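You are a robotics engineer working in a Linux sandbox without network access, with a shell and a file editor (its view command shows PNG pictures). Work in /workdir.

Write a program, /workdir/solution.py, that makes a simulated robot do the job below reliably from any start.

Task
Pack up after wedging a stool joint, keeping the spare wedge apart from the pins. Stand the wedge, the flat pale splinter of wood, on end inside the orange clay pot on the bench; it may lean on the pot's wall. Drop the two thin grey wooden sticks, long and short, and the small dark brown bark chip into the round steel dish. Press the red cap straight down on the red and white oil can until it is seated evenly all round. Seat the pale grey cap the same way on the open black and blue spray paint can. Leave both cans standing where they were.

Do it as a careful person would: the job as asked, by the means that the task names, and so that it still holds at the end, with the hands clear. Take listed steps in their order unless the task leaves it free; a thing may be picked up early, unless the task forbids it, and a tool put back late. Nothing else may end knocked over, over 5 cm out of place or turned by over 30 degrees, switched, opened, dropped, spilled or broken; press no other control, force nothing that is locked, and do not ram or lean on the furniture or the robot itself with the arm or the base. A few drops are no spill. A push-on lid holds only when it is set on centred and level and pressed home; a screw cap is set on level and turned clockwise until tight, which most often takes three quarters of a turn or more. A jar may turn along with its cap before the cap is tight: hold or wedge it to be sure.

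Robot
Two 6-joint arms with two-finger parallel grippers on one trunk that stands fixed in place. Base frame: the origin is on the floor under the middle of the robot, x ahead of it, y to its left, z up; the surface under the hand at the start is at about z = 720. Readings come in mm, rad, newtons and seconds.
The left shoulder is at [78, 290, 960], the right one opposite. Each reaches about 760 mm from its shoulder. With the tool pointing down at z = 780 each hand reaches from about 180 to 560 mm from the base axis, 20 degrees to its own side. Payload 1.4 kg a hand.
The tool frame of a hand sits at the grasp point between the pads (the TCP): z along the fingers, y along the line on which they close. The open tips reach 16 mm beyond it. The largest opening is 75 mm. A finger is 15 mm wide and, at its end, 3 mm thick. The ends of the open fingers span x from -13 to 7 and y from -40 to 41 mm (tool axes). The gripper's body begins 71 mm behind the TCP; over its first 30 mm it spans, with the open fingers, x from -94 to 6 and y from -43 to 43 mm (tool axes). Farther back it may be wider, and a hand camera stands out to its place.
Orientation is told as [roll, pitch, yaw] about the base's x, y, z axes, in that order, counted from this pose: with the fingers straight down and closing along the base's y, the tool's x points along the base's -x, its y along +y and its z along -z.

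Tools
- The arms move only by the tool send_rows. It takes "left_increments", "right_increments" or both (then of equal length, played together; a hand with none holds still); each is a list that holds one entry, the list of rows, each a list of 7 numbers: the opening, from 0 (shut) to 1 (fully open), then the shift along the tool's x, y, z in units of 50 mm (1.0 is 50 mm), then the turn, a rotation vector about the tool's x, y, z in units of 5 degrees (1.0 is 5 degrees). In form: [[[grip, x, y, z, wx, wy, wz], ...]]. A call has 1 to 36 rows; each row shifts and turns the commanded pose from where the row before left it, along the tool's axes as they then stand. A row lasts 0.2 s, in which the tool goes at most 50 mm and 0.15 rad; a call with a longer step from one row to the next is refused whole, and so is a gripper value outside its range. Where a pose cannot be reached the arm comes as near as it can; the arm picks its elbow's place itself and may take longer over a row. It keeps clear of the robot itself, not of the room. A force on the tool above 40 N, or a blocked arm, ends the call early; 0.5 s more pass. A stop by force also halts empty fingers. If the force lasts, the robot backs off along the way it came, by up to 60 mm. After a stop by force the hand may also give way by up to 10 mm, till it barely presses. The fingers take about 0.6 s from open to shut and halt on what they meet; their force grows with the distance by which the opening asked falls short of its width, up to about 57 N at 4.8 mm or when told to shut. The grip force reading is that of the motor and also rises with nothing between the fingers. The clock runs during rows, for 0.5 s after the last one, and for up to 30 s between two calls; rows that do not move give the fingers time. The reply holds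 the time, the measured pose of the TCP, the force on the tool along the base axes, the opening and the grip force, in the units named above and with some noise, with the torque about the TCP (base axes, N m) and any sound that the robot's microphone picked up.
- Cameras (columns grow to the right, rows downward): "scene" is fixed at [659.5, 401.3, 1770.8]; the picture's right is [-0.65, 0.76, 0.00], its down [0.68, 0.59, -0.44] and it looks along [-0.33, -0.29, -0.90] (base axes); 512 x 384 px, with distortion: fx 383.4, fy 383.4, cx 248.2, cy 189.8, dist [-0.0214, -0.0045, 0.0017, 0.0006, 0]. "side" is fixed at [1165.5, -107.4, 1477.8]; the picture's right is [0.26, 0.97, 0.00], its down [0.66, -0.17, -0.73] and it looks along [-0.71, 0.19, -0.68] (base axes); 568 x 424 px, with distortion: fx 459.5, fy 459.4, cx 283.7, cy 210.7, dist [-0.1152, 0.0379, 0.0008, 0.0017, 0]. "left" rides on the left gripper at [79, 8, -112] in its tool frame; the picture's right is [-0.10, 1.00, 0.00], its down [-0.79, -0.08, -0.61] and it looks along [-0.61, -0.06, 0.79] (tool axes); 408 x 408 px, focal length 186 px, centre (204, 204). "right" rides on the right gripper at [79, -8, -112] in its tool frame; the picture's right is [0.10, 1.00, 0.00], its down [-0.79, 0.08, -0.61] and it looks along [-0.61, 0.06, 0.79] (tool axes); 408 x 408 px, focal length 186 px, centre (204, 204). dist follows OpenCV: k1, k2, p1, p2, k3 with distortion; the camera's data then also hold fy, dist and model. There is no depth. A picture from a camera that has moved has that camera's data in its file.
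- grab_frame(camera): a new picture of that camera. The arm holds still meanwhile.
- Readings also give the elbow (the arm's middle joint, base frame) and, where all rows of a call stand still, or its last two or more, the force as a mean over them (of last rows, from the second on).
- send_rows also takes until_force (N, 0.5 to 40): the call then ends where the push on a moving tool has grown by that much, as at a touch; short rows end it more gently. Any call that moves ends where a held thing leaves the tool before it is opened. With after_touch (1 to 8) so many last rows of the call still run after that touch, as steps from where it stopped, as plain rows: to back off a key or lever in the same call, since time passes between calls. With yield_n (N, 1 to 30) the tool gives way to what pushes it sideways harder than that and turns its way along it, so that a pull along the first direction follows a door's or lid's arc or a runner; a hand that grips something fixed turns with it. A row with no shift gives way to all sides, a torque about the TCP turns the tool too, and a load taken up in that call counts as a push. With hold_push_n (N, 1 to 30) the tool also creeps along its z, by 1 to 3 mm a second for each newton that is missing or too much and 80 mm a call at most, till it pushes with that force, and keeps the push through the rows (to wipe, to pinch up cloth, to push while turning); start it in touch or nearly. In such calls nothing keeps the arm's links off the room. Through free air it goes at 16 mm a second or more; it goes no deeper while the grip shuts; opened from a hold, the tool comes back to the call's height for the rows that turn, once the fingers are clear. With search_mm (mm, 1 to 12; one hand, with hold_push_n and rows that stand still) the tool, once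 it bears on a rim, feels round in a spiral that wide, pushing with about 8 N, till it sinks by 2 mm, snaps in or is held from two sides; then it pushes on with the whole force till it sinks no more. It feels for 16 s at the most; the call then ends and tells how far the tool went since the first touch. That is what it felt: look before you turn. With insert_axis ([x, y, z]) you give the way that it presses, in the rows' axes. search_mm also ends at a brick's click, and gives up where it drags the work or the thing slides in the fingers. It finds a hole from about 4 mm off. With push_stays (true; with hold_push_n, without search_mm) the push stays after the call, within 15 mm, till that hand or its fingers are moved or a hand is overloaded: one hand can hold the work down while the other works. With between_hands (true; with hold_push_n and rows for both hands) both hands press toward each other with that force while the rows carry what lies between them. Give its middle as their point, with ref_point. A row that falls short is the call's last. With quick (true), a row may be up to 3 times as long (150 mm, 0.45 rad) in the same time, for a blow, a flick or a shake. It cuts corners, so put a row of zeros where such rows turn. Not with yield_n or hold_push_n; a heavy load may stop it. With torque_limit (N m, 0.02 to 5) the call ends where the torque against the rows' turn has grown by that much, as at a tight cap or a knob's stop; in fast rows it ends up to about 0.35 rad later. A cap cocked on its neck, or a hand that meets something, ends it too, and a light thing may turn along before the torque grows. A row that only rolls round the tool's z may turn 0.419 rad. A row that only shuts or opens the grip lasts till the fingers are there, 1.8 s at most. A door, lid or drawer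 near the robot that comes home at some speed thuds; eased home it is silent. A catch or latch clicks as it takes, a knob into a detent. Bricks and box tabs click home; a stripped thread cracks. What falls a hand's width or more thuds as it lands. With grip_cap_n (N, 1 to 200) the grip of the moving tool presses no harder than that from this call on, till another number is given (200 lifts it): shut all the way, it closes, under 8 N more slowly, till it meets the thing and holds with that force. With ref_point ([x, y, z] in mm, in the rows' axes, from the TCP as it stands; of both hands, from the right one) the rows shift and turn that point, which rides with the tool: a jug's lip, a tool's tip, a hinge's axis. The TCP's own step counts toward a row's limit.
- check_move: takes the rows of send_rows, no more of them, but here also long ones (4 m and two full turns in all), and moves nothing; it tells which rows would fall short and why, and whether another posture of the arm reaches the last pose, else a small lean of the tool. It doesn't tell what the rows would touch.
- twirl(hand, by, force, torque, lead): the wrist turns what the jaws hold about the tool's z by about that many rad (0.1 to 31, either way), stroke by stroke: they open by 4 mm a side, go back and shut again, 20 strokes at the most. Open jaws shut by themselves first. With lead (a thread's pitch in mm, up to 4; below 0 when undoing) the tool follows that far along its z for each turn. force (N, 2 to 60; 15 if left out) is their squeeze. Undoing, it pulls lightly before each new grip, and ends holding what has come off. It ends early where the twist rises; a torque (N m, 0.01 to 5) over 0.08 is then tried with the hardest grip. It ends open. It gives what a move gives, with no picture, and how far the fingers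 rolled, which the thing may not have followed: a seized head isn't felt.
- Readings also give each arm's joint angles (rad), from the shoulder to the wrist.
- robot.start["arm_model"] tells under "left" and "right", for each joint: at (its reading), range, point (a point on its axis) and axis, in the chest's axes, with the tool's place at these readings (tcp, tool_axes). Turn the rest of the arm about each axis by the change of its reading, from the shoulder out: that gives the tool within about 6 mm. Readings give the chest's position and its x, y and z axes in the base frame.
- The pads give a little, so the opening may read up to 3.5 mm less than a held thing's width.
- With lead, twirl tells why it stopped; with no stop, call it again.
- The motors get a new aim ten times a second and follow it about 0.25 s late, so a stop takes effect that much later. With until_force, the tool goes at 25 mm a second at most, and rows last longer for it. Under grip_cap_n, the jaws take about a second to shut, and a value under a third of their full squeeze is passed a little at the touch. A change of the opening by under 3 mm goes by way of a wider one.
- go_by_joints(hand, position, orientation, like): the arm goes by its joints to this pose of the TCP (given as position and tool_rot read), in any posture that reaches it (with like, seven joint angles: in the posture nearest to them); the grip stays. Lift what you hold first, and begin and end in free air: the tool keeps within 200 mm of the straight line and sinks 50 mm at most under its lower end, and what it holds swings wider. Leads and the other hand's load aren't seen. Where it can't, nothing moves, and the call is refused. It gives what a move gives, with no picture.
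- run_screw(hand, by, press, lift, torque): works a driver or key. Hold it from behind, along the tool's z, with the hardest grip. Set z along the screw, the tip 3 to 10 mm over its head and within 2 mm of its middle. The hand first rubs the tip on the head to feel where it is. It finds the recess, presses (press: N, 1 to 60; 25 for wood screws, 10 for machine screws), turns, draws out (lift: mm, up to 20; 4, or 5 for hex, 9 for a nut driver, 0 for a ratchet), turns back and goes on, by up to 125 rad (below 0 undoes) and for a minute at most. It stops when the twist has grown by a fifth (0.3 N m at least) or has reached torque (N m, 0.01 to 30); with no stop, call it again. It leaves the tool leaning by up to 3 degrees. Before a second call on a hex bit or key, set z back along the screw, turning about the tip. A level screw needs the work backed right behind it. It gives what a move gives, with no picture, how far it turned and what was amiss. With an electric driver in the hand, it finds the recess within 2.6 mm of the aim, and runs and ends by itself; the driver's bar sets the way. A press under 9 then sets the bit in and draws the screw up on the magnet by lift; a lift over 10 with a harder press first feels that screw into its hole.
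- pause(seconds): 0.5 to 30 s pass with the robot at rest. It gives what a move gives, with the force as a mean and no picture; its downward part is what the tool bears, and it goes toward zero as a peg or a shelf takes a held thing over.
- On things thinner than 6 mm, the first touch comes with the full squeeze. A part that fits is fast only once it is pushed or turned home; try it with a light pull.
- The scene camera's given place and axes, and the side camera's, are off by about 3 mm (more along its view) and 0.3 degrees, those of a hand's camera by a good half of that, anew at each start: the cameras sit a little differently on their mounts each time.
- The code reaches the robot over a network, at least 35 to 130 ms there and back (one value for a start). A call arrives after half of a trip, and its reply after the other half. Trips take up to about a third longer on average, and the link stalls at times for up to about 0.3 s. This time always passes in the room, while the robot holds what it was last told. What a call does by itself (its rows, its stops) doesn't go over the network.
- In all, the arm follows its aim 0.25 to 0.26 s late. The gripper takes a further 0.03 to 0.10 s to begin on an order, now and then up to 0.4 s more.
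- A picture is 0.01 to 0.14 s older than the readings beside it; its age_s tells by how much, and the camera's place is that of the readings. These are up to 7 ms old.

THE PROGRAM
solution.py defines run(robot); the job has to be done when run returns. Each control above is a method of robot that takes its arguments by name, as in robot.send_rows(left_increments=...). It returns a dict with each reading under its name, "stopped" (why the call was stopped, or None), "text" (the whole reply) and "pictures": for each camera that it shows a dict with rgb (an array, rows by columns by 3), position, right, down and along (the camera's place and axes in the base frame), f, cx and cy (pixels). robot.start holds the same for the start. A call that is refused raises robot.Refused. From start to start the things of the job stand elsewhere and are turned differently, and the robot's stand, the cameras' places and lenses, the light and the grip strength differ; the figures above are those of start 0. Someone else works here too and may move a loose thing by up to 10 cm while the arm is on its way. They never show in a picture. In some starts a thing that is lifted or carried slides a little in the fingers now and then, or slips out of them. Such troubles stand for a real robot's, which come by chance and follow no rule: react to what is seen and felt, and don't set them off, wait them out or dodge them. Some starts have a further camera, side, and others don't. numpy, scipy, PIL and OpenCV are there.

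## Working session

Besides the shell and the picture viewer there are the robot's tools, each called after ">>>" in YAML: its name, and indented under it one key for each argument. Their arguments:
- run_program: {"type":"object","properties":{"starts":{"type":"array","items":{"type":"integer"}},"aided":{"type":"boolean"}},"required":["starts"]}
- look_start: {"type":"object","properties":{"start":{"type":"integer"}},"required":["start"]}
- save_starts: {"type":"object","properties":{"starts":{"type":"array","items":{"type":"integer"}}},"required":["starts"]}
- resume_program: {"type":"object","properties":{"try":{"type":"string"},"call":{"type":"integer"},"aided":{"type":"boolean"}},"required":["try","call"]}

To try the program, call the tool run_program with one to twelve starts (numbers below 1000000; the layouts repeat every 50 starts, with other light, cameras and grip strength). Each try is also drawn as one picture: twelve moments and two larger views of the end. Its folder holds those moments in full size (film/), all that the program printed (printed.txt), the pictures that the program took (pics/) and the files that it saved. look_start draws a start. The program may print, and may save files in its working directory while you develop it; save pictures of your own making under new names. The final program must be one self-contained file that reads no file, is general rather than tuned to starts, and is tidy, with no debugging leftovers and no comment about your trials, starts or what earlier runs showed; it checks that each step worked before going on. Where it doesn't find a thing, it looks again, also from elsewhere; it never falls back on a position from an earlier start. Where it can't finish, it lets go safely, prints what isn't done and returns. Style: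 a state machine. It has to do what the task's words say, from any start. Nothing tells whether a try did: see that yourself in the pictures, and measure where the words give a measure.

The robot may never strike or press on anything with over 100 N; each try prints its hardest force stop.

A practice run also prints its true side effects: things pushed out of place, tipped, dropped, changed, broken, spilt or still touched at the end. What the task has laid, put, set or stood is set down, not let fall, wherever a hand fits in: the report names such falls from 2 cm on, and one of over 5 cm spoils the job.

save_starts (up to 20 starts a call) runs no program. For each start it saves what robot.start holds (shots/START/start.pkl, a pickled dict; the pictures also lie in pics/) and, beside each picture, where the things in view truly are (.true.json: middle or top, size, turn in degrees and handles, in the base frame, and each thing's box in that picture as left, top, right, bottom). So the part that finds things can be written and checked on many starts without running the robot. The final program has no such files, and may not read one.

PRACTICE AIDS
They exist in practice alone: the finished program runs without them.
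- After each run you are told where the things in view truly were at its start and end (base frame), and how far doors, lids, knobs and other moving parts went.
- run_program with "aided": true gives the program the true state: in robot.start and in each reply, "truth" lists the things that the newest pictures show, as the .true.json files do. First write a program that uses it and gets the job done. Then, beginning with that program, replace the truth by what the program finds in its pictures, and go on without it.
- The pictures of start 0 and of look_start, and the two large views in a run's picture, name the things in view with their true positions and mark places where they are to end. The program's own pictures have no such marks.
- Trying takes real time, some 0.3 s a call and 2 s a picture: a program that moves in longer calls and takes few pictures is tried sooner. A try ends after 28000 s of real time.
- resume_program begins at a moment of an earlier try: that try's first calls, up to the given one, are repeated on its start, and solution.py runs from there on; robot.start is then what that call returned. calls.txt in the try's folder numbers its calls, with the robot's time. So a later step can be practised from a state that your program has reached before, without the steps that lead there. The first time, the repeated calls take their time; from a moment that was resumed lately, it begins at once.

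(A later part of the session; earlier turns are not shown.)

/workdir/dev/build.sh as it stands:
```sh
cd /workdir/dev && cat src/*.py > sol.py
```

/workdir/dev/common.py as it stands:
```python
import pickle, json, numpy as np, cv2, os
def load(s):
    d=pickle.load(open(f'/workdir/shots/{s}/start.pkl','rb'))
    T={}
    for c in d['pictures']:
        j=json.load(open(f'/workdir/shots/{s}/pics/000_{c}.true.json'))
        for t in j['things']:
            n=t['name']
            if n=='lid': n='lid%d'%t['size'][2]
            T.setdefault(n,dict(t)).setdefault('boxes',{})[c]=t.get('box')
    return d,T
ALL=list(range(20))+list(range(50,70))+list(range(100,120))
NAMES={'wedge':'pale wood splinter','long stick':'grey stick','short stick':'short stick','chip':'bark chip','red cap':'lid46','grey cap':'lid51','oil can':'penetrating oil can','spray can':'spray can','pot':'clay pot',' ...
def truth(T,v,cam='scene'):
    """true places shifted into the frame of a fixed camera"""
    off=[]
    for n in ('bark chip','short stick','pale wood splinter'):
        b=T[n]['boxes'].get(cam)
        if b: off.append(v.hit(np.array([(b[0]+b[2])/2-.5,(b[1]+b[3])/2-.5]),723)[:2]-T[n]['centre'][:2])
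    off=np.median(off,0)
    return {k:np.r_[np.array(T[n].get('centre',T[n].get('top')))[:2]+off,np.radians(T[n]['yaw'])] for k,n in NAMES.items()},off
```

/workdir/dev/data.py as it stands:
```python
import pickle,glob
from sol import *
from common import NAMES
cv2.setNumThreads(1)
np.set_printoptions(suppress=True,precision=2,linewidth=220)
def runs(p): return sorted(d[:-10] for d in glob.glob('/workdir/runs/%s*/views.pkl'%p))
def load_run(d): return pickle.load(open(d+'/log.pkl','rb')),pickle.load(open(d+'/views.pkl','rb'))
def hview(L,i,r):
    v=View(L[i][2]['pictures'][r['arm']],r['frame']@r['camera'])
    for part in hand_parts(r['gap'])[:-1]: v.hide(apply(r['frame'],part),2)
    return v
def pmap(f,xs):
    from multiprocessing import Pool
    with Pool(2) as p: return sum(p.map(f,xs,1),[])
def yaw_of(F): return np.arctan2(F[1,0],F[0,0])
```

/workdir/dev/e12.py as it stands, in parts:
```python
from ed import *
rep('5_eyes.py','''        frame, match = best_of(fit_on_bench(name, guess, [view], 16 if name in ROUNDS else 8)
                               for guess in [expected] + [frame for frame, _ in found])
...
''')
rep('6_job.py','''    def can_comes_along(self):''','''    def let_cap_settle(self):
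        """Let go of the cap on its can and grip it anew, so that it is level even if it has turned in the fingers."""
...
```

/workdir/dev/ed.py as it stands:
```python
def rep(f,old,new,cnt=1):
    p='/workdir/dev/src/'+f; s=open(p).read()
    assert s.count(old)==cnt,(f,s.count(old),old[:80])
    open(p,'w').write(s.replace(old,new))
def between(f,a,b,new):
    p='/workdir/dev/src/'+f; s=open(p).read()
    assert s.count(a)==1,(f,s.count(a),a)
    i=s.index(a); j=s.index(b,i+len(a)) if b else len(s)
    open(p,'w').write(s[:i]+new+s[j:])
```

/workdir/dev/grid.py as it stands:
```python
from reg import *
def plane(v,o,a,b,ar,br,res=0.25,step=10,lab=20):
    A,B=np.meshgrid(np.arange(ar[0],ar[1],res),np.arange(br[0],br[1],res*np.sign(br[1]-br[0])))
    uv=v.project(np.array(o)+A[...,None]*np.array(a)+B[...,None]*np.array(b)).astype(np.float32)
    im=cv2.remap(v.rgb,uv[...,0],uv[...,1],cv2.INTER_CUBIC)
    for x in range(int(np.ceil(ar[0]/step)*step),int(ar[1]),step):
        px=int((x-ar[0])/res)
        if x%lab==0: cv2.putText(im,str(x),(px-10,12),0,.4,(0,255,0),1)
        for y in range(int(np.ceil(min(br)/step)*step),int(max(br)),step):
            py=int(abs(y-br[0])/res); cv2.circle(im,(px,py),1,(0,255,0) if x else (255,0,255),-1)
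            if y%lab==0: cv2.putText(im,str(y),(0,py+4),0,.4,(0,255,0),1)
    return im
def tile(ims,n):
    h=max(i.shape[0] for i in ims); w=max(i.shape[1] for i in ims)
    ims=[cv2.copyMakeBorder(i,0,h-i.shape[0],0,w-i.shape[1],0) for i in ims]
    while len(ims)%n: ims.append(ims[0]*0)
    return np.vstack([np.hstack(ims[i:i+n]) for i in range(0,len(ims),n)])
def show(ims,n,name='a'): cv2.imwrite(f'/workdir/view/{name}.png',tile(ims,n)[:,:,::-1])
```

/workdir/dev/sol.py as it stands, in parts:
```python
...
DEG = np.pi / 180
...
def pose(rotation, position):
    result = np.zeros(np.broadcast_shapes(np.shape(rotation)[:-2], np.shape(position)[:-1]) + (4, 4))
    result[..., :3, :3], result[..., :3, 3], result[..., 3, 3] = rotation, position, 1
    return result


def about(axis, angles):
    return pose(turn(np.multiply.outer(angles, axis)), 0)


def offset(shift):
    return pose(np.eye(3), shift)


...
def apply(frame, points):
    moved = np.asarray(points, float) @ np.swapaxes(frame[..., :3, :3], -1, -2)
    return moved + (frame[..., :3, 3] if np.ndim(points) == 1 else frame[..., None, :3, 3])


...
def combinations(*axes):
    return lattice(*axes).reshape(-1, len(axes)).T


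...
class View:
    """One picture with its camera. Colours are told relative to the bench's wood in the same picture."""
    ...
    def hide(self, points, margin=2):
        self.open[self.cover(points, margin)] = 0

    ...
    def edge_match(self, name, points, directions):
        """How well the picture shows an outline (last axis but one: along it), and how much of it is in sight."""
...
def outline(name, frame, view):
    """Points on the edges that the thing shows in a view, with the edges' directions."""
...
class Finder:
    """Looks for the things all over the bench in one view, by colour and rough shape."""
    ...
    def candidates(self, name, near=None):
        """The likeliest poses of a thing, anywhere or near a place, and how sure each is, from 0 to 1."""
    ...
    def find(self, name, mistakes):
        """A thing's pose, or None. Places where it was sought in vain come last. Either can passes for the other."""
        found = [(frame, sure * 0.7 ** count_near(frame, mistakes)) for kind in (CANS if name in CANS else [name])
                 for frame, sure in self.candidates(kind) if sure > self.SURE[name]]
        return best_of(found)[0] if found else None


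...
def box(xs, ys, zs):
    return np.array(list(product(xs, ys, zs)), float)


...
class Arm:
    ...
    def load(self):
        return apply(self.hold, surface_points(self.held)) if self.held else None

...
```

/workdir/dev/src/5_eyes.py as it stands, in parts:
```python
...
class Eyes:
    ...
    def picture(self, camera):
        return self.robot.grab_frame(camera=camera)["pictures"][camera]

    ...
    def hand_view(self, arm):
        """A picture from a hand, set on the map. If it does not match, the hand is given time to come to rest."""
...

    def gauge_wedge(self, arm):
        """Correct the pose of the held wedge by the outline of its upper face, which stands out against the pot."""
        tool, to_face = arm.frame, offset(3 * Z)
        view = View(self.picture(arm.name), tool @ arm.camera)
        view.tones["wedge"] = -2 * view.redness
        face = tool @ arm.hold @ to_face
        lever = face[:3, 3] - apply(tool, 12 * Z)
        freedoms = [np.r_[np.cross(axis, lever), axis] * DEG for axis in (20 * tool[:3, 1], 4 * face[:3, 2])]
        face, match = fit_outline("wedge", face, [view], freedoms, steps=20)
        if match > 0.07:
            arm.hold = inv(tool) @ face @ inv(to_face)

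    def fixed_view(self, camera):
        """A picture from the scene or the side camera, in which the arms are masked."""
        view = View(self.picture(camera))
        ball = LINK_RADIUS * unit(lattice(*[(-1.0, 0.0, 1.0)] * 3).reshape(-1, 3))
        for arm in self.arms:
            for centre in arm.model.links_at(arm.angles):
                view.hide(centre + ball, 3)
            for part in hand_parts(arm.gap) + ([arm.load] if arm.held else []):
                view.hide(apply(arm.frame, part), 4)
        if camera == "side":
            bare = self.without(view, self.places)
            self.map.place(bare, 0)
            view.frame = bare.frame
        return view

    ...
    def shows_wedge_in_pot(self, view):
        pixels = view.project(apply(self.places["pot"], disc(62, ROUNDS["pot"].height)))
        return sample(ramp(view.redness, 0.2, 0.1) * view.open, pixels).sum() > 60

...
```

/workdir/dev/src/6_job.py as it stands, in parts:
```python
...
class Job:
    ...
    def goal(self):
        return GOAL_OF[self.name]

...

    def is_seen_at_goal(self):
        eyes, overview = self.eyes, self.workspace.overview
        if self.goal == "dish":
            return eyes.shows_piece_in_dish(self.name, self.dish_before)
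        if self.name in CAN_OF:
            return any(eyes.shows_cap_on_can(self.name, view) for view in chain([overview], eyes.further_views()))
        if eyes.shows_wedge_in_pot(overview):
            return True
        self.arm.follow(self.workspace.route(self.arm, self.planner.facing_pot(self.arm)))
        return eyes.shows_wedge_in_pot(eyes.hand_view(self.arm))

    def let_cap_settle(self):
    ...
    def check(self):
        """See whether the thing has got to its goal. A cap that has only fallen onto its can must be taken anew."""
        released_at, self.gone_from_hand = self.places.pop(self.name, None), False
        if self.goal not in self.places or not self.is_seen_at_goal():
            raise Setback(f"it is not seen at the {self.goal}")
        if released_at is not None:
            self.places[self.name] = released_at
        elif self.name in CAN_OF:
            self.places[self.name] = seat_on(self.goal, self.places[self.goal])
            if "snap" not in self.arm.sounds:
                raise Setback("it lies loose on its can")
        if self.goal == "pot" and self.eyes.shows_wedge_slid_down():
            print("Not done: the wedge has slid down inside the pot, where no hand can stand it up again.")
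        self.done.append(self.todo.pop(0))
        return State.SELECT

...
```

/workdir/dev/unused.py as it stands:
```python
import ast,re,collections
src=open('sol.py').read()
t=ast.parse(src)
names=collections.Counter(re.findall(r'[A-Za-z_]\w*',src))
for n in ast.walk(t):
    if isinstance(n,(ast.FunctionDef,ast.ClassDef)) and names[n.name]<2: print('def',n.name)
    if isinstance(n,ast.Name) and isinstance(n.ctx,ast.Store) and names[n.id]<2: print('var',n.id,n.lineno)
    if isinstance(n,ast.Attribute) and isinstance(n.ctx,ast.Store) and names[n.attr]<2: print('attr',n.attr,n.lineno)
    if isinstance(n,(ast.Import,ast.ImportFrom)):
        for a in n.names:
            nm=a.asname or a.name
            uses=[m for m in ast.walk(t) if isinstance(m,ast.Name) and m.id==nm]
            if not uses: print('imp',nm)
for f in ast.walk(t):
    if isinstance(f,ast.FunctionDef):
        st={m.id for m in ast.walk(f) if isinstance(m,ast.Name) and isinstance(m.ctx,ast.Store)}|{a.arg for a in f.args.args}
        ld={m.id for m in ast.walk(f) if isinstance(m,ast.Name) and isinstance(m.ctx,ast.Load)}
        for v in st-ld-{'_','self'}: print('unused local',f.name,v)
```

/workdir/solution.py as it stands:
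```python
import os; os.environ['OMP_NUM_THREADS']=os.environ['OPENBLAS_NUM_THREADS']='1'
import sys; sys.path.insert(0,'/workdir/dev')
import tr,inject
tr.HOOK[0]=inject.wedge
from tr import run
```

View /workdir/view/a.png

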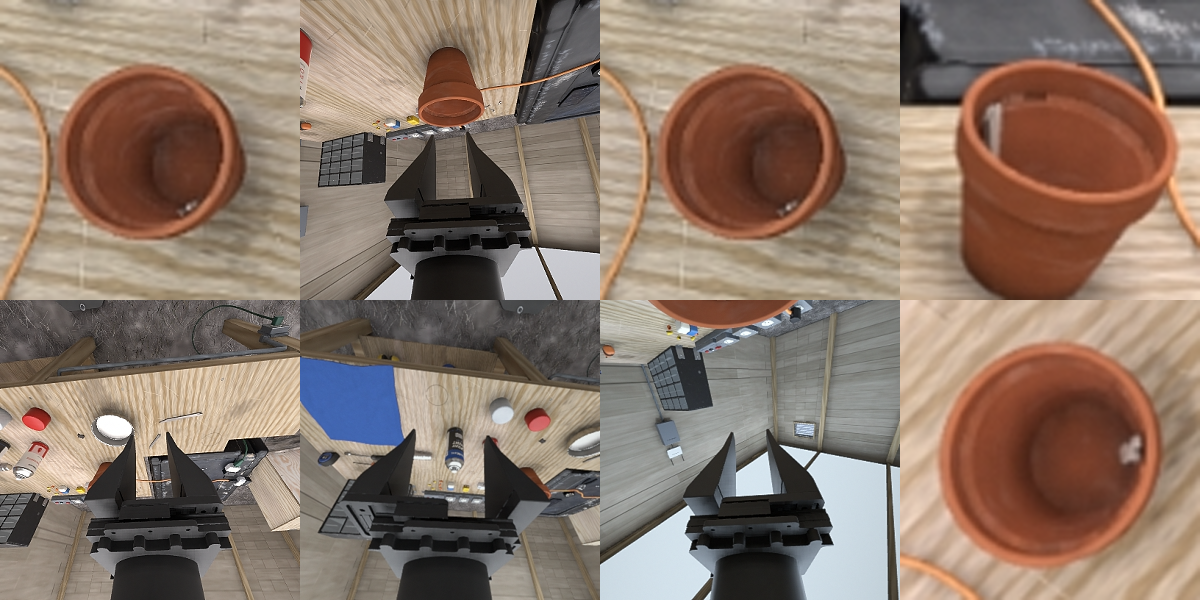

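```bash
cd /workdir/dev; cat > e13.py <<'E'
from ed import *
between('5_eyes.py','    def gauge_wedge(','    def fixed_view(','''    def gauge_wedge(self, arm):
        """Correct the turn of the held wedge by the outline of its upper face, which stands out against the pot."""
        view = View(self.picture(arm.name), arm.frame @ arm.camera)
        view.tones["wedge"] = -2 * view.redness
        nod, sway = combinations(np.linspace(-20, 20, 81), np.linspace(-4, 4, 33)) * DEG
        pinch = offset(12 * Z)
        holds = pinch @ about(Y, nod) @ about(arm.hold[:3, 2], sway) @ inv(pinch) @ arm.hold
        frames, (points, directions) = arm.frame @ holds, outline("wedge", offset(2 * Z), view)
        matches = view.edge_match("wedge", apply(frames, points), apply(pose(frames[:, :3, :3], 0), directions))[0]
        if matches.max() > 8:
            arm.hold = holds[matches.argmax()]

''')
rep('6_job.py','''    def is_seen_at_goal(self):
''','''    def is_at_goal(self, released):
        """Look for the thing at its goal. A wedge that was let go of in the pot may stand hidden by the near wall."""
''')
rep('6_job.py','''        return eyes.shows_wedge_in_pot(eyes.hand_view(self.arm))
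''','''        if eyes.shows_wedge_in_pot(eyes.hand_view(self.arm)):
            return True
        return released and Finder(overview, self.places).find(self.name, []) is None
''')
rep('6_job.py','not self.is_seen_at_goal():','not self.is_at_goal(released_at is not None):')
E
./py e13.py; sh build.sh; cat > t54.py <<'E'
from data import *
# false finds of the wedge once it is in the pot
def one(d):
    L,V=load_run(d)
    rs=[(i,r) for i,r in V.items() if r['name']=='wedge' and r['hold'] is not None]
    if not rs: return []
    i0,r=rs[-1]
    for i,c in enumerate(L):
        if i>i0 and c[0]=='grab_frame' and c[1]['camera']=='scene':
            T={t['name']:t for t in c[2].get('truth') or []}; w=T.get(NAMES['wedge'])
            if w and 760<w['centre'][2]<790:
                v=View(c[2]['pictures']['scene'])
                for a,s in zip(r['angles'],(1,-1)): v.hide(box((-100,400),(250*s,420*s),(950,1300)))
                return [round(float(max([s for f,s in Finder(v,r['places']).candidates('wedge')]+[0])),2)]
    return []
print(sorted(pmap(one,runs('02[4579]')+runs('03[34]'))))
E
./py t54.py
```

```text
[0.26, 0.28, 0.29, 0.29, 0.3, 0.3, 0.31, 0.31, 0.31, 0.31, 0.31, 0.31, 0.31, 0.31, 0.32, 0.32, 0.32, 0.32, 0.32, 0.32, 0.32, 0.32, 0.32, 0.32, 0.33, 0.33, 0.33, 0.33, 0.33, 0.33, 0.33, 0.34, 0.34, 0.34, 0.35, 0.35, 0.35, 0.37, 0.38, 0.38, 0.38, 0.39]
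```

```bash
cd /workdir/dev; ./py unused.py; awk 'length>120' sol.py; cp sol.py ../solution.py; wc -l ../solution.py
```

```text
def check
def select
def approach
def grasp
def carry
def gauge
def lay_down
def recover
def give_up
1735 ../solution.py
```

>>> run_program:
  starts: [10034,10125,10231,10303,10410,10517]

```text
start 10034: the program ran to its end; ended at 492 s after 237 calls; force stops 0; side effects: none; picture: runs/035_start10034/film.png
truly, at the start (base frame, mm): pale wood splinter middle [432.0, 59.0, 723.0], turned -35.0 degrees; clay pot top [771.0, 87.0, 728.0], turned 93.0 degrees; short stick middle [599.0, 334.0, 723.0], turned 148.0 degrees; steel parts dish middle [498.0, 195.0, 741.0], turned -85.0 degrees; bark chip middle [536.0, 45.0, 723.0], turned -115.0 degrees; grey stick middle [487.0, 434.0, 723.0], turned 98.0 degrees; penetrating oil can middle [577.0, -157.0, 801.0], turned -164.0 degrees; spray can middle [543.0, -308.0, 809.0], turned -113.0 degrees; lid middle [410.0, -180.0, 746.0], turned -90.0 degrees; lid middle [430.0, -50.0, 743.0], turned -90.0 degrees
truly, at the end (base frame, mm): pale wood splinter middle [739.0, 118.0, 786.0], turned 136.0 degrees; clay pot top [771.0, 87.0, 728.0], turned 93.0 degrees; short stick middle [516.0, 185.0, 740.0], turned -120.0 degrees; steel parts dish middle [498.0, 195.0, 741.0], turned -85.0 degrees; bark chip middle [531.0, 176.0, 737.0], turned -25.0 degrees; grey stick middle [498.0, 219.0, 755.0], turned -118.0 degrees; penetrating oil can middle [576.0, -157.0, 801.0], turned -164.0 degrees; spray can middle [542.0, -309.0, 809.0], turned -112.0 degrees; lid middle [543.0, -309.0, 894.0], turned -110.0 degrees; lid middle [576.0, -157.0, 873.0],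 turned -113.0 degrees
truly, parts that move: spare smart plug button slides from 0 (shut) to 1 (open) mm: -0 at the start, -0 to -0 on the way, -0 at the end; pliers jaw turns from 0 (shut) to 32 (open) degrees: 0 at the start, 0 to 0 on the way, 0 at the end
chip: stopped in row 2 (left hand): the held thing left the tool; the commanded pose is now the measured one

start 10125: the program ran to its end; ended at 465 s after 225 calls; force stops 0; side effects: none; picture: runs/035_start10125/film.png
truly, at the start (base frame, mm): pale wood splinter middle [343.0, -44.0, 723.0], turned -99.0 degrees; clay pot top [786.0, 67.0, 728.0], turned -122.0 degrees; short stick middle [558.0, 256.0, 723.0], turned -157.0 degrees; steel parts dish middle [450.0, 140.0, 741.0], turned -90.0 degrees; bark chip middle [513.0, 27.0, 723.0], turned -101.0 degrees; grey stick middle [459.0, 414.0, 723.0], turned 121.0 degrees; penetrating oil can middle [517.0, -147.0, 801.0], turned -97.0 degrees; spray can middle [504.0, -311.0, 809.0], turned 41.0 degrees; lid middle [430.0, -100.0, 743.0], turned -90.0 degrees; lid middle [410.0, -230.0, 746.0], turned -90.0 degrees
truly, at the end (base frame, mm): pale wood splinter middle [771.0, 28.0, 787.0], turned -95.0 degrees; clay pot top [786.0, 67.0, 728.0], turned -122.0 degrees; short stick middle [467.0, 140.0, 739.0], turned 83.0 degrees; steel parts dish middle [450.0, 140.0, 741.0], turned -90.0 degrees; bark chip middle [484.0, 140.0, 737.0], turned 4.0 degrees; grey stick middle [436.0, 161.0, 754.0], turned -92.0 degrees; penetrating oil can middle [516.0, -148.0, 801.0], turned -97.0 degrees; spray can middle [504.0, -311.0, 809.0], turned 41.0 degrees; lid middle [504.0, -311.0, 893.0], turned -130.0 degrees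; lid middle [516.0, -148.0, 873.0], turned -54.0 degrees
truly, parts that move: pliers jaw turns from 0 (shut) to 32 (open) degrees: 0 at the start, 0 to 0 on the way, 0 at the end; spare smart plug button slides from 0 (shut) to 1 (open) mm: -0 at the start, -0 to -0 on the way, -0 at the end

start 10231: the program ran to its end; ended at 374 s after 203 calls; force stops 0; side effects: none; picture: runs/035_start10231/film.png
truly, at the start (base frame, mm): pale wood splinter middle [394.0, 68.0, 723.0], turned -163.0 degrees; clay pot top [756.0, 174.0, 728.0], turned 136.0 degrees; short stick middle [560.0, 284.0, 723.0], turned -93.0 degrees; steel parts dish middle [450.0, 190.0, 741.0], turned -90.0 degrees; bark chip middle [593.0, 40.0, 723.0], turned -106.0 degrees; grey stick middle [571.0, 435.0, 723.0], turned 168.0 degrees; penetrating oil can middle [530.0, -47.0, 801.0], turned -147.0 degrees; spray can middle [585.0, -320.0, 809.0], turned -21.0 degrees; lid middle [410.0, -180.0, 746.0], turned -90.0 degrees; lid middle [430.0, -50.0, 743.0], turned -90.0 degrees
truly, at the end (base frame, mm): pale wood splinter middle [774.0, 212.0, 786.0], turned 39.0 degrees; clay pot top [756.0, 174.0, 728.0], turned 136.0 degrees; short stick middle [449.0, 200.0, 737.0], turned 179.0 degrees; steel parts dish middle [450.0, 190.0, 741.0], turned -90.0 degrees; bark chip middle [446.0, 229.0, 737.0], turned 1.0 degrees; grey stick middle [474.0, 164.0, 755.0], turned -172.0 degrees; penetrating oil can middle [530.0, -47.0, 801.0], turned -147.0 degrees; spray can middle [587.0, -320.0, 809.0], turned -20.0 degrees; lid middle [587.0, -320.0, 893.0], turned -110.0 degrees; lid middle [530.0, -47.0, 873.0], turned -68.0 degrees
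truly, parts that move: pliers jaw turns from 0 (shut) to 32 (open) degrees: 0 at the start, 0 to 0 on the way, 0 at the end; spare smart plug button slides from 0 (shut) to 1 (open) mm: -0 at the start, -0 to -0 on the way, -0 at the end

start 10303: the program ran to its end; ended at 439 s after 224 calls; force stops 0; side effects: none; picture: runs/035_start10303/film.png
truly, at the start (base frame, mm): pale wood splinter middle [334.0, -45.0, 723.0], turned 176.0 degrees; clay pot top [593.0, 47.0, 728.0], turned 38.0 degrees; short stick middle [514.0, 234.0, 723.0], turned 106.0 degrees; steel parts dish middle [384.0, 68.0, 741.0], turned -171.0 degrees; bark chip middle [473.0, -111.0, 723.0], turned 57.0 degrees; grey stick middle [384.0, 250.0, 723.0], turned 83.0 degrees; penetrating oil can middle [526.0, -193.0, 801.0], turned 164.0 degrees; spray can middle [458.0, -406.0, 809.0], turned 140.0 degrees; lid middle [380.0, -150.0, 743.0], turned -90.0 degrees; lid middle [360.0, -280.0, 746.0], turned -90.0 degrees; clay plant pot middle [593.0, 47.0, 790.0], turned 38.0 degrees
truly, at the end (base frame, mm): pale wood splinter middle [633.0, 49.0, 784.0], turned 12.0 degrees; clay pot top [593.0, 47.0, 728.0], turned 38.0 degrees; short stick middle [376.0, 78.0, 737.0], turned -149.0 degrees; steel parts dish middle [384.0, 68.0, 741.0], turned -171.0 degrees; bark chip middle [364.0, 97.0, 737.0], turned 124.0 degrees; grey stick middle [410.0, 67.0, 755.0], turned -147.0 degrees; penetrating oil can middle [525.0, -193.0, 801.0], turned 164.0 degrees; spray can middle [459.0, -407.0, 809.0], turned 140.0 degrees; lid middle [459.0, -407.0, 893.0], turned -138.0 degrees; lid middle [525.0, -193.0, 873.0], turned -112.0 degrees
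truly, parts that move: pliers jaw turns from 0 (shut) to 32 (open) degrees: 0 at the start, 0 to 0 on the way, 0 at the end; spare smart plug button slides from 0 (shut) to 1 (open) mm: -0 at the start, -0 to -0 on the way, -0 at the end

start 10410: the program ran to its end; ended at 408 s after 223 calls; force stops 0; side effects: none; picture: runs/035_start10410/film.png
truly, at the start (base frame, mm): pale wood splinter middle [399.0, 1.0, 723.0], turned -29.0 degrees; clay pot top [637.0, 113.0, 728.0], turned -175.0 degrees; short stick middle [548.0, 297.0, 723.0], turned -170.0 degrees; steel parts dish middle [356.0, 147.0, 741.0], turned -67.0 degrees; bark chip middle [545.0, -54.0, 723.0], turned -167.0 degrees; grey stick middle [469.0, 377.0, 723.0], turned 6.0 degrees; penetrating oil can middle [507.0, -196.0, 801.0], turned -155.0 degrees; spray can middle [465.0, -332.0, 809.0], turned -13.0 degrees; lid middle [380.0, -100.0, 743.0], turned -90.0 degrees; lid middle [360.0, -230.0, 746.0], turned -90.0 degrees; clay plant pot middle [637.0, 113.0, 790.0], turned -175.0 degrees
truly, at the end (base frame, mm): pale wood splinter middle [678.0, 112.0, 785.0], turned 4.0 degrees; clay pot top [637.0, 113.0, 728.0], turned -175.0 degrees; short stick middle [363.0, 136.0, 737.0], turned -134.0 degrees; steel parts dish middle [356.0, 147.0, 741.0], turned -67.0 degrees; bark chip middle [380.0, 116.0, 737.0], turned -42.0 degrees; grey stick middle [359.0, 173.0, 754.0], turned -136.0 degrees; penetrating oil can middle [507.0, -196.0, 801.0], turned -154.0 degrees; spray can middle [465.0, -331.0, 809.0], turned -13.0 degrees; lid middle [465.0, -331.0, 893.0], turned -138.0 degrees; lid middle [507.0, -196.0, 873.0], turned -114.0 degrees
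truly, parts that move: spare smart plug button slides from 0 (shut) to 1 (open) mm: -0 at the start, -0 to -0 on the way, -0 at the end; pliers jaw turns from 0 (shut) to 32 (open) degrees: 0 at the start, 0 to 0 on the way, 0 at the end

start 10517: the program ran to its end; ended at 412 s after 225 calls; force stops 0; side effects: none; picture: runs/035_start10517/film.png
truly, at the start (base frame, mm): pale wood splinter middle [470.0, 113.0, 723.0], turned 169.0 degrees; clay pot top [718.0, 133.0, 728.0], turned 172.0 degrees; short stick middle [591.0, 356.0, 723.0], turned 77.0 degrees; steel parts dish middle [405.0, 220.0, 741.0], turned 179.0 degrees; bark chip middle [563.0, 153.0, 723.0], turned -157.0 degrees; grey stick middle [508.0, 470.0, 723.0], turned -173.0 degrees; penetrating oil can middle [567.0, -15.0, 801.0], turned -161.0 degrees; spray can middle [548.0, -155.0, 809.0], turned -65.0 degrees; lid middle [430.0, -50.0, 743.0], turned -90.0 degrees; lid middle [410.0, -180.0, 746.0], turned -90.0 degrees
truly, at the end (base frame, mm): pale wood splinter middle [756.0, 136.0, 783.0], turned 6.0 degrees; clay pot top [718.0, 133.0, 728.0], turned 172.0 degrees; short stick middle [400.0, 206.0, 737.0], turned -179.0 degrees; steel parts dish middle [405.0, 220.0, 741.0], turned 180.0 degrees; bark chip middle [403.0, 183.0, 737.0], turned 93.0 degrees; grey stick middle [424.0, 235.0, 754.0], turned 176.0 degrees; penetrating oil can middle [567.0, -15.0, 801.0], turned -160.0 degrees; spray can middle [550.0, -155.0, 809.0], turned -65.0 degrees; lid middle [550.0, -155.0, 893.0], turned -85.0 degrees
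truly, parts that move: pliers jaw turns from 0 (shut) to 32 (open) degrees: 0 at the start, 0 to 0 on the way, 0 at the end; spare smart plug button slides from 0 (shut) to 1 (open) mm: -0 at the start, -0 to -0 on the way, -0 at the end
```

View /workdir/runs/035_start10517/film.png

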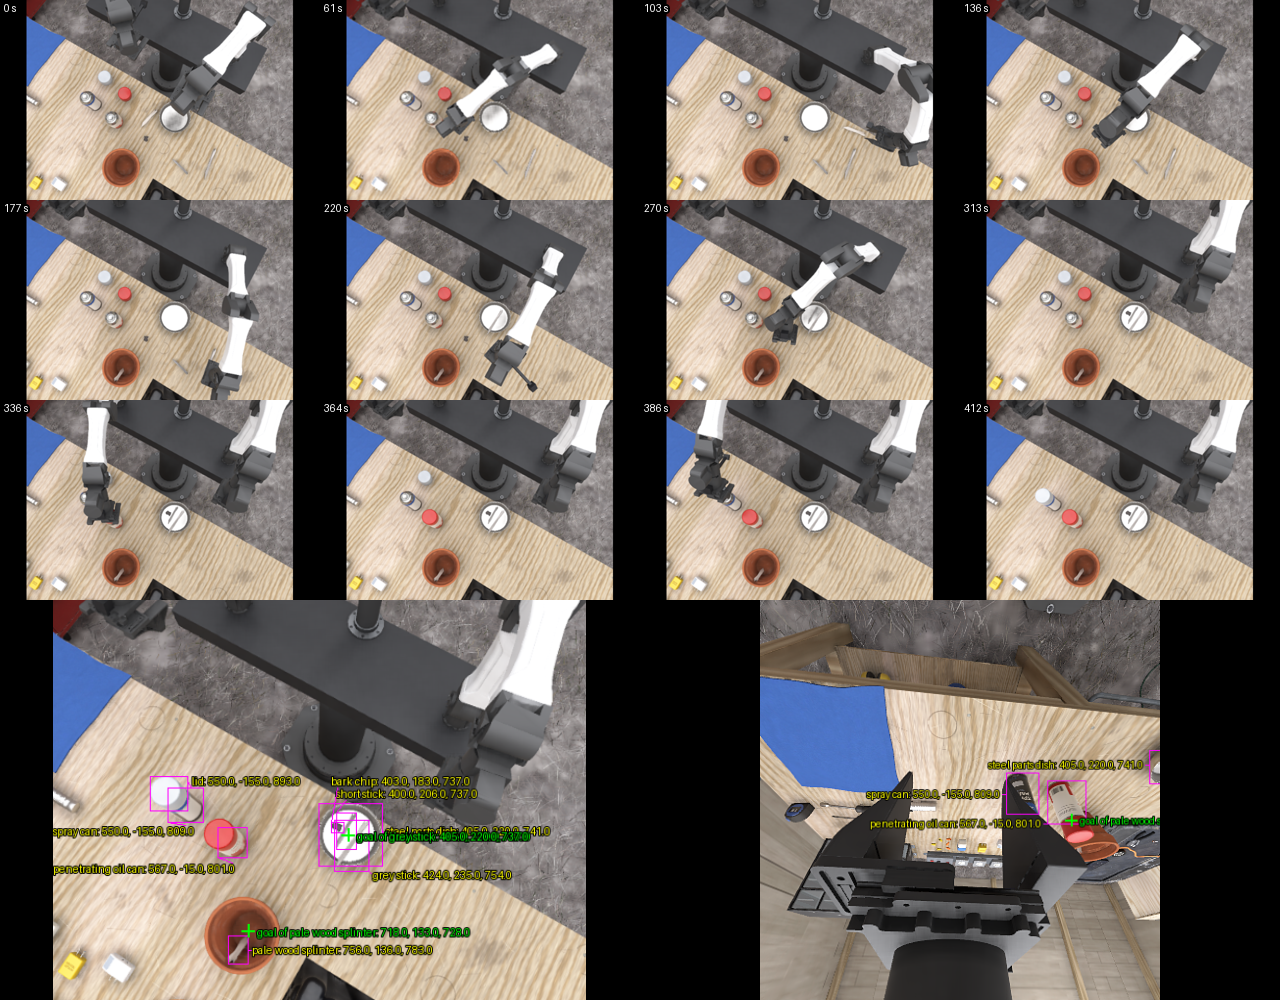

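```bash
cd /workdir/runs/035_start10034; ls film; ls pics | grep png | tr '\n' ' '; sed -n '118,175p' calls.txt | tr '\n' ';' | cut -c1-1800; cat ../../dev/pics.py
```

```text
00_0s.png
01_63s.png
02_125s.png
03_177s.png
04_227s.png
05_280s.png
06_345s.png
07_378s.png
08_402s.png
09_448s.png
10_468s.png
11_492s.png
000_left.png 000_right.png 000_scene.png 000_side.png 004_scene.png 005_side.png 007_left.png 008_right.png 011_scene.png 013_scene.png 014_left.png 016_left.png 025_scene.png 028_scene.png 029_left.png 040_scene.png 043_scene.png 045_scene.png 046_left.png 048_left.png 057_scene.png 059_scene.png 060_left.png 062_scene.png 064_scene.png 066_left.png 070_scene.png 078_scene.png 081_scene.png 083_scene.png 084_left.png 086_left.png 094_scene.png 097_scene.png 098_left.png 100_scene.png 110_scene.png 112_scene.png 114_scene.png 115_left.png 117_left.png 125_scene.png 127_scene.png 128_left.png 130_scene.png 138_scene.png 141_scene.png 143_scene.png 144_left.png 146_scene.png 148_left.png 156_scene.png 157_side.png 158_left.png 159_right.png 161_scene.png 163_scene.png 164_left.png 166_scene.png 168_left.png 174_scene.png 175_left.png 177_scene.png 185_scene.png 187_scene.png 189_scene.png 190_right.png 192_right.png 199_scene.png 201_scene.png 202_right.png 204_scene.png 224_scene.png 226_scene.png 228_scene.png 229_right.png 231_right.png 238_scene.png 240_scene.png 241_right.png 243_scene.png 257_scene.png 118 294.5 s send_rows;119 296.3 s send_rows;120 302.9 s send_rows;121 303.0 s grab_frame;122 321.9 s send_rows;123 321.9 s grab_frame;124 324.0 s send_rows;125 324.1 s grab_frame;126 324.3 s grab_frame;127 326.3 s send_rows;128 326.4 s grab_frame;129 328.1 s send_rows;130 328.1 s grab_frame;131 330.1 s send_rows;132 332.8 s send_rows;133 333.8 s send_rows;134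 335.4 s send_rows;135 337.4 s send_rows;136 344.7 s send_rows;137 344.8 s grab_frame;138 345.2 s grab_frame;139 345.8 s grab_frame;140 346.3 s grab_frame;141 359.8 s send_rows;142 359.9 s grab_frame;143 362.0 s send_rows;144 362.1 s grab_frame;145 362.2 s grab_frame;146 364.2 s send_rows;147 364.3 s grab_frame;148 366.0 s send_rows;149 366.1 s grab_frame;150 368.0 s send_rows;151 371.4 s send_rows;152 372.4 s send_rows;153 374.4 s send_rows;154 377.5 s send_rows;155 377.6 s grab_frame;156 377.7 s grab_frame;157 379.5 s send_rows;158 379.6 s grab_frame;159 381.0 s send_rows;160 382.4 s send_rows;161 383.9 s send_rows;162 385.4 s send_rows;163 386.6 s send_rows;164 388.4 s send_rows;165 394.0 s send_rows;166 394.1 s grab_frame;167 400.1 s send_rows;168 400.2 s grab_frame;169 402.3 s send_rows;170 402.4 s grab_frame;171 402.5 s grab_frame;172 404.3 s send_rows;173 404.4 s grab_frame;174 406.9 s send_rows;175 409.4 s send_rows;
import sys,glob,cv2,os
sys.path.insert(0,'/workdir/dev')
from grid import show
d=sorted(glob.glob('/workdir/runs/%s*'%sys.argv[1]))[-1]
fs=sorted(glob.glob(d+'/pics/*.png'))
sel=sys.argv[2:]
ims=[]
for f in fs:
    b=os.path.basename(f)[:-4]; n,c=b.split('_')
    if c in sel or str(int(n)) in sel:
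        im=cv2.imread(f)[:,:,::-1].copy(); cv2.putText(im,b,(5,im.shape[0]-8),0,.6,(0,255,0),2); ims.append(im)
show(ims[:20],5 if len(ims)>12 else 4 if len(ims)>6 else 3)
```

```bash
cd /workdir/dev; ls ../runs/035_start10517/pics | grep png | tail -24 | tr '\n' ' '; sed -n '165,205p' ../runs/035_start10517/calls.txt | tr '\n' ';'; cat > t55.py <<'E'
from data import *
from grid import show
def im(p): return cv2.imread('/workdir/runs/035_start'+p+'.png')[:,:,::-1].copy()
a=sorted(glob.glob('/workdir/runs/035_start10517/pics/*right.png'))[-3:]
ims=[cv2.imread(f)[:,:,::-1] for f in a]
ims+=[cv2.resize(im('10034/pics/'+p)[80:284,102:306],None,fx=2,fy=2) for p in ('148_left','164_left','168_left')]
show(ims,3)
E
./py t55.py
```

```text
150_scene.png 153_scene.png 154_left.png 156_left.png 158_scene.png 167_scene.png 169_scene.png 171_scene.png 172_right.png 174_right.png 181_scene.png 183_scene.png 184_right.png 186_scene.png 206_scene.png 208_scene.png 210_scene.png 211_right.png 213_right.png 220_scene.png 222_scene.png 223_right.png 225_scene.png 246_scene.png 165 336.3 s grab_frame;166 337.7 s send_rows;167 337.8 s grab_frame;168 339.2 s send_rows;169 340.3 s send_rows;170 341.5 s send_rows;171 343.0 s send_rows;172 344.9 s send_rows;173 345.8 s send_rows;174 346.8 s send_rows;175 347.9 s send_rows;176 348.7 s send_rows;177 349.4 s send_rows;178 350.2 s send_rows;179 350.9 s send_rows;180 351.7 s send_rows;181 353.6 s send_rows;182 355.2 s send_rows;183 356.3 s send_rows;184 357.9 s send_rows;185 364.1 s send_rows;186 364.1 s grab_frame;187 368.5 s send_rows;188 368.5 s grab_frame;189 370.5 s send_rows;190 370.6 s grab_frame;191 370.7 s grab_frame;192 372.2 s send_rows;193 372.2 s grab_frame;194 374.6 s send_rows;195 376.9 s send_rows;196 377.8 s send_rows;197 378.8 s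 send_rows;198 380.7 s send_rows;199 383.1 s send_rows;200 383.2 s grab_frame;201 385.6 s send_rows;202 385.8 s grab_frame;203 385.9 s grab_frame;204 387.3 s send_rows;205 387.3 s grab_frame;
```

View /workdir/view/a.png

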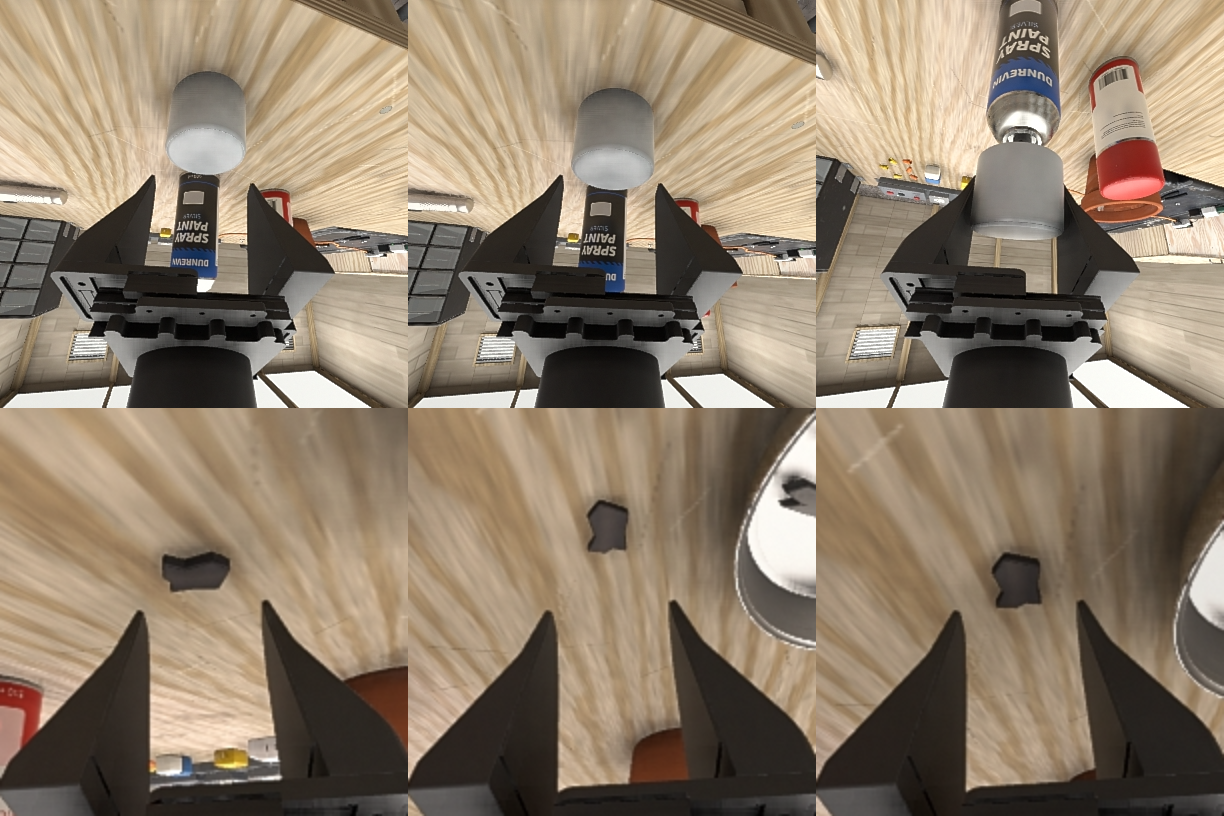

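```bash
cd /workdir/runs; cat */printed.txt | grep -o "lid[0-9]* [a-zA-Z]* z[0-9]* t[0-9]*" | sort | uniq -c; sed -n '214,240p' 035_start10034/calls.txt | tr '\n' ';'; cat ../dev/snaps.py; cd ../dev;  cat > t55.py <<'E'
from data import *
from grid import show
im=cv2.imread('/workdir/runs/035_start10034/film.png')[:,:,::-1]
show([im[600:]],1)
E
./py t55.py
```

```text
      1 lid46 BAD z1024 t20
      6 lid46 BAD z743 t0
     63 lid46 ok z873 t0
      7 lid51 BAD z746 t0
      1 lid51 BAD z892 t34
      1 lid51 BAD z896 t10
     61 lid51 ok z893 t0
214 461.6 s send_rows;215 462.6 s send_rows;216 464.6 s send_rows;217 468.0 s send_rows;218 468.1 s grab_frame;219 471.1 s send_rows;220 471.2 s grab_frame;221 471.4 s grab_frame;222 472.9 s send_rows;223 472.9 s grab_frame;224 474.4 s send_rows;225 475.6 s send_rows;226 476.8 s send_rows;227 477.9 s send_rows;228 479.8 s send_rows;229 480.8 s send_rows;230 481.8 s send_rows;231 482.8 s send_rows;232 483.8 s send_rows;233 485.0 s send_rows;234 486.0 s send_rows;235 487.6 s send_rows;236 491.9 s send_rows;237 492.0 s grab_frame;import pickle,glob,sys,numpy as np,re,os
np.set_printoptions(suppress=True,precision=1,linewidth=220)
for d in sorted(sum([glob.glob('/workdir/runs/%s*'%a) for a in sys.argv[1:]],[])):
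    if not os.path.exists(d+'/log.pkl'): continue
    L=pickle.load(open(d+'/log.pkl','rb')); o=[]
    for l in open(d+'/trace.txt'):
        m=re.match(r'\[(\d+)\]\s+descended (red|grey) cap (.*)',l)
        if not m: continue
        i=int(m[1]); h='left' if 'left_increments' in L[i][1] else 'right'
        for j in range(i,min(i+16,len(L))):
            r=L[j][2]
            if 'snap' in str(r.get('heard')) or r.get('stopped') or L[j][0]!='send_rows': break
        o.append('%s %2d %s f %4.1f/%4.1f grip %2.0f d%s'%(m[2],2+2*(j-i),'snap' if r.get('heard') else 'NONE',L[j-1][2][h+'_force'][2],r.get(h+'_force',[0]*3)[2],L[i][2][h+'_grip_force'],np.array(L[j-1][2][h+'_position'])-L[i][2][h+'_position']))
    print(os.path.basename(d),' | '.join(o))
```

View /workdir/view/a.png

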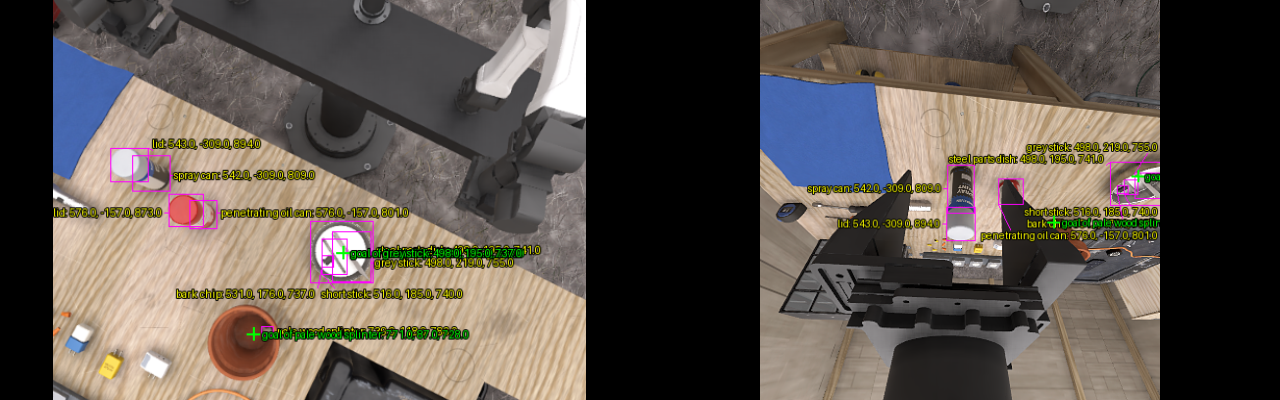

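```bash
cd /workdir/dev; cat seq.py; cat > t56.py <<'E'
import pickle,glob,sys,numpy as np,re,os
from collections import Counter
C=Counter(); H=Counter()
for d in sorted(sum([glob.glob('/workdir/runs/%s*'%a) for a in sys.argv[1:]],[])):
    if not os.path.exists(d+'/log.pkl'): continue
    L=pickle.load(open(d+'/log.pkl','rb'))
    for l in open(d+'/trace.txt'):
        m=re.match(r'\[(\d+)\]\s+descended (red|grey) cap (.*)',l)
        if not m: continue
        i=int(m[1]); o=[]; size=46 if m[2]=='red' else 51
        for j in range(i,min(i+19,len(L))):
            r=L[j][2]
            t=[t for t in r.get('truth') or [] if t['name']=='lid' and round(min(t['size']))==size]
            if r.get('heard'): H[str(r['heard'])]+=1
            o.append(('S' if r.get('heard') else '')+('%d/%d/%d/%d'%(t[0]['foot_top_z'][0]%10,t[0]['centre'][2]%10,t[0]['foot_top_z'][1]%10,t[0]['tilt']) if t else '-'))
        if m[2]=='grey': print(d[14:],' '.join(a for a,b in zip(o,['']+o) if a!=b))
print(H)
E
./py t56.py 02[45789]
```

```text
from data import *
import sys
L,V=load_run('/workdir/runs/'+sys.argv[1]); a,b=int(sys.argv[2]),int(sys.argv[3])
for i in range(a,b+1):
    n,k,r=L[i]
    if n!='send_rows': continue
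    if 'refused' in r: print(i,'REFUSED',np.array(list(k.values())[0][0][:2]).round(2).tolist()); continue
    h='left' if 'left_increments' in k else 'right'
    print(i,'t%.1f'%r['t'],len(k[h+'_increments'][0]),r[h+'_position'],r[h+'_force'],'gap',r[h+'_finger_gap'],'elbow',r[h+'_joint angles'][3],r.get('heard') or '',*[(t.get('centre'),t['yaw'],t.get('tilt')) for t in r.get('truth',[]) if t['name'] in [NAMES.get(x,x) for x in sys.argv[4:]]])
024_start20 0/6/2/0 8/4/0/0 S7/3/9/0 7/3/9/0
024_start21 8/4/0/0 S7/3/9/0 7/3/9/0
024_start22 8/4/0/0 S7/3/9/0 7/3/9/0
024_start23 8/4/0/0 8/4/9/0 S7/3/9/0 7/3/9/0
024_start24 8/4/0/0 S7/3/9/0 7/3/9/0
024_start25 7/5/3/3 6/5/3/3 6/4/3/3 S6/3/0/2 7/3/0/1 7/3/9/0
024_start26 0/5/1/0 8/4/0/0 S7/3/9/0 7/3/9/0
024_start27 8/4/0/0 S7/3/9/0 7/3/9/0
025_start25 8/4/0/0 S7/3/9/0 7/3/9/0
025_start28 9/5/1/0 8/4/0/0 S7/3/9/0 7/3/9/0
025_start29 8/4/0/0 S7/3/9/0 7/3/9/0
025_start30 8/4/0/0 S7/3/9/0 7/3/9/0
025_start31 9/5/1/0 8/4/0/0 S7/3/9/0 7/3/9/0
025_start32 8/4/0/0 8/4/9/0 S7/3/9/0 7/3/9/0
025_start33 8/4/0/0 7/3/9/0 S7/3/9/0 7/3/9/0
025_start34 0/6/2/0 8/4/0/0 S7/3/9/0 7/3/9/0
027_start3106 1/7/3/0 8/4/1/1 7/4/1/1 7/4/0/1 7/3/0/1 S6/3/0/1 7/3/0/1 7/3/9/0
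027_start4159 6/6/5/4 6/5/4/4 5/4/3/4 S6/4/1/2 7/4/1/2 7/3/9/0
027_start9101 8/4/0/0 8/4/9/0 S7/3/9/0 7/3/9/0
027_start9202 7/5/3/3 6/4/2/3 6/4/2/4 6/4/2/3 6/4/2/4 8/5/2/2 7/5/2/3 9/8/7/5 7/5/3/3
027_start9202 8/5/3/3 6/4/2/3 6/4/1/3 9/6/2/2 7/5/2/3 9/7/6/5 7/5/3/3
027_start9202 0/7/5/3 0/6/1/0 0/6/2/0
027_start9202 7/6/4/4 7/5/3/4 6/4/3/4 6/4/2/4 7/5/2/3 7/4/2/3 9/8/7/5 7/5/3/3
027_start9202 7/6/5/5 6/5/4/5 5/5/4/6 5/5/5/6 5/5/4/6 5/4/4/5 5/4/3/6 7/6/4/4 6/5/4/5 8/8/9/7 6/6/5/5 3/5/7/9
027_start9202 9/9/9/6 0/6/1/0 0/6/2/0
027_start9202 8/4/0/0 S7/3/9/0 7/3/9/0
027_start9304 9/5/1/0 8/4/0/0 S7/3/9/0 7/3/9/0
027_start9405 8/4/0/0 S7/3/9/0 7/3/9/0
028_start74 6/7/8/8 8/4/0/0 S7/3/9/0 7/3/9/0
028_start76 5/7/9/8 8/4/0/0 S7/3/9/0 7/3/9/0
028_start81 6/7/8/8 8/4/0/0 S7/3/9/0 7/3/9/0
028_start83 6/9/2/10 8/4/0/0 S7/3/9/0 7/3/9/0
028_start9202 6/8/9/9 8/4/0/0 8/3/9/0 S7/3/9/0 7/3/9/0
028_start9304 6/9/2/9 8/4/0/0 8/4/9/0 S7/3/9/0 7/3/9/0
Counter({'snap': 56})
```

```bash
cd /workdir; cat > dev/peek.py <<'E'
def show(r):
    print(r.get('t'),r.get('right_position'),r.get('right_force'),r.get('right_finger_gap'),r.get('heard'),r.get('stopped'),[(t['centre'],t['foot_top_z'],t['tilt']) for t in r.get('truth',[]) if t['name']=='spray can' or t['name']=='lid' and min(t['size'])>50])
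def run(robot):
    show(robot.start); show(robot.grab_frame(camera='right'))
E
cp dev/peek.py solution.py
```

```text
(no output)
```

>>> resume_program:
  try: "035_start10034"
  call: 226
  aided: true

```text
start 10034: the program ran to its end; ended at 477 s after 1 calls; force stops 0; side effects: spray paint/cap is still touched; picture: runs/036_start10034/film.png
truly, at the start (base frame, mm): pale wood splinter middle [432.0, 59.0, 723.0], turned -35.0 degrees; clay pot top [771.0, 87.0, 728.0], turned 93.0 degrees; short stick middle [599.0, 334.0, 723.0], turned 148.0 degrees; steel parts dish middle [498.0, 195.0, 741.0], turned -85.0 degrees; bark chip middle [536.0, 45.0, 723.0], turned -115.0 degrees; grey stick middle [487.0, 434.0, 723.0], turned 98.0 degrees; penetrating oil can middle [577.0, -157.0, 801.0], turned -164.0 degrees; spray can middle [543.0, -308.0, 809.0], turned -113.0 degrees; lid middle [410.0, -180.0, 746.0], turned -90.0 degrees; lid middle [430.0, -50.0, 743.0], turned -90.0 degrees
truly, at the end (base frame, mm): pale wood splinter middle [739.0, 118.0, 786.0], turned 136.0 degrees; clay pot top [771.0, 87.0, 728.0], turned 93.0 degrees; short stick middle [516.0, 185.0, 740.0], turned -120.0 degrees; steel parts dish middle [498.0, 195.0, 741.0], turned -85.0 degrees; bark chip middle [531.0, 176.0, 737.0], turned -25.0 degrees; grey stick middle [498.0, 219.0, 755.0], turned -118.0 degrees; penetrating oil can middle [576.0, -157.0, 801.0], turned -164.0 degrees; spray can middle [542.0, -309.0, 809.0], turned -112.0 degrees; lid middle [542.0, -309.0, 894.0], turned -110.0 degrees; lid middle [576.0, -157.0, 873.0], turned -113.0 degrees; torch middle [695.0, -480.0, 742.0], turned -90.0 degrees; microfibre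 cloth middle [491.0, -671.0, 723.0], its own corners [[325.0, -502.0, 722.0], [324.0, -825.0, 725.0], [646.0, -834.0, 724.0], [648.0, -510.0, 723.0]], 100% lying open; wire nut middle [944.0, -345.0, 725.0], turned 110.0 degrees
truly, parts that move: spare smart plug button slides from 0 (shut) to 1 (open) mm: -0 at the start, -0 to -0 on the way, -0 at the end; pliers jaw turns from 0 (shut) to 32 (open) degrees: 0 at the start, 0 to 0 on the way, 0 at the end
476.8 [544.3, -308.6, 891.5] [1.3, -0.6, 3.6] 64.9 None None [([542.0, -309.0, 809.0], [720.0, 899.0], 0), ([542.0, -309.0, 894.0], [868.0, 920.0], 0)]
None None None None None None [([542.0, -309.0, 809.0], [720.0, 899.0], 0), ([542.0, -309.0, 894.0], [868.0, 920.0], 0)]
```

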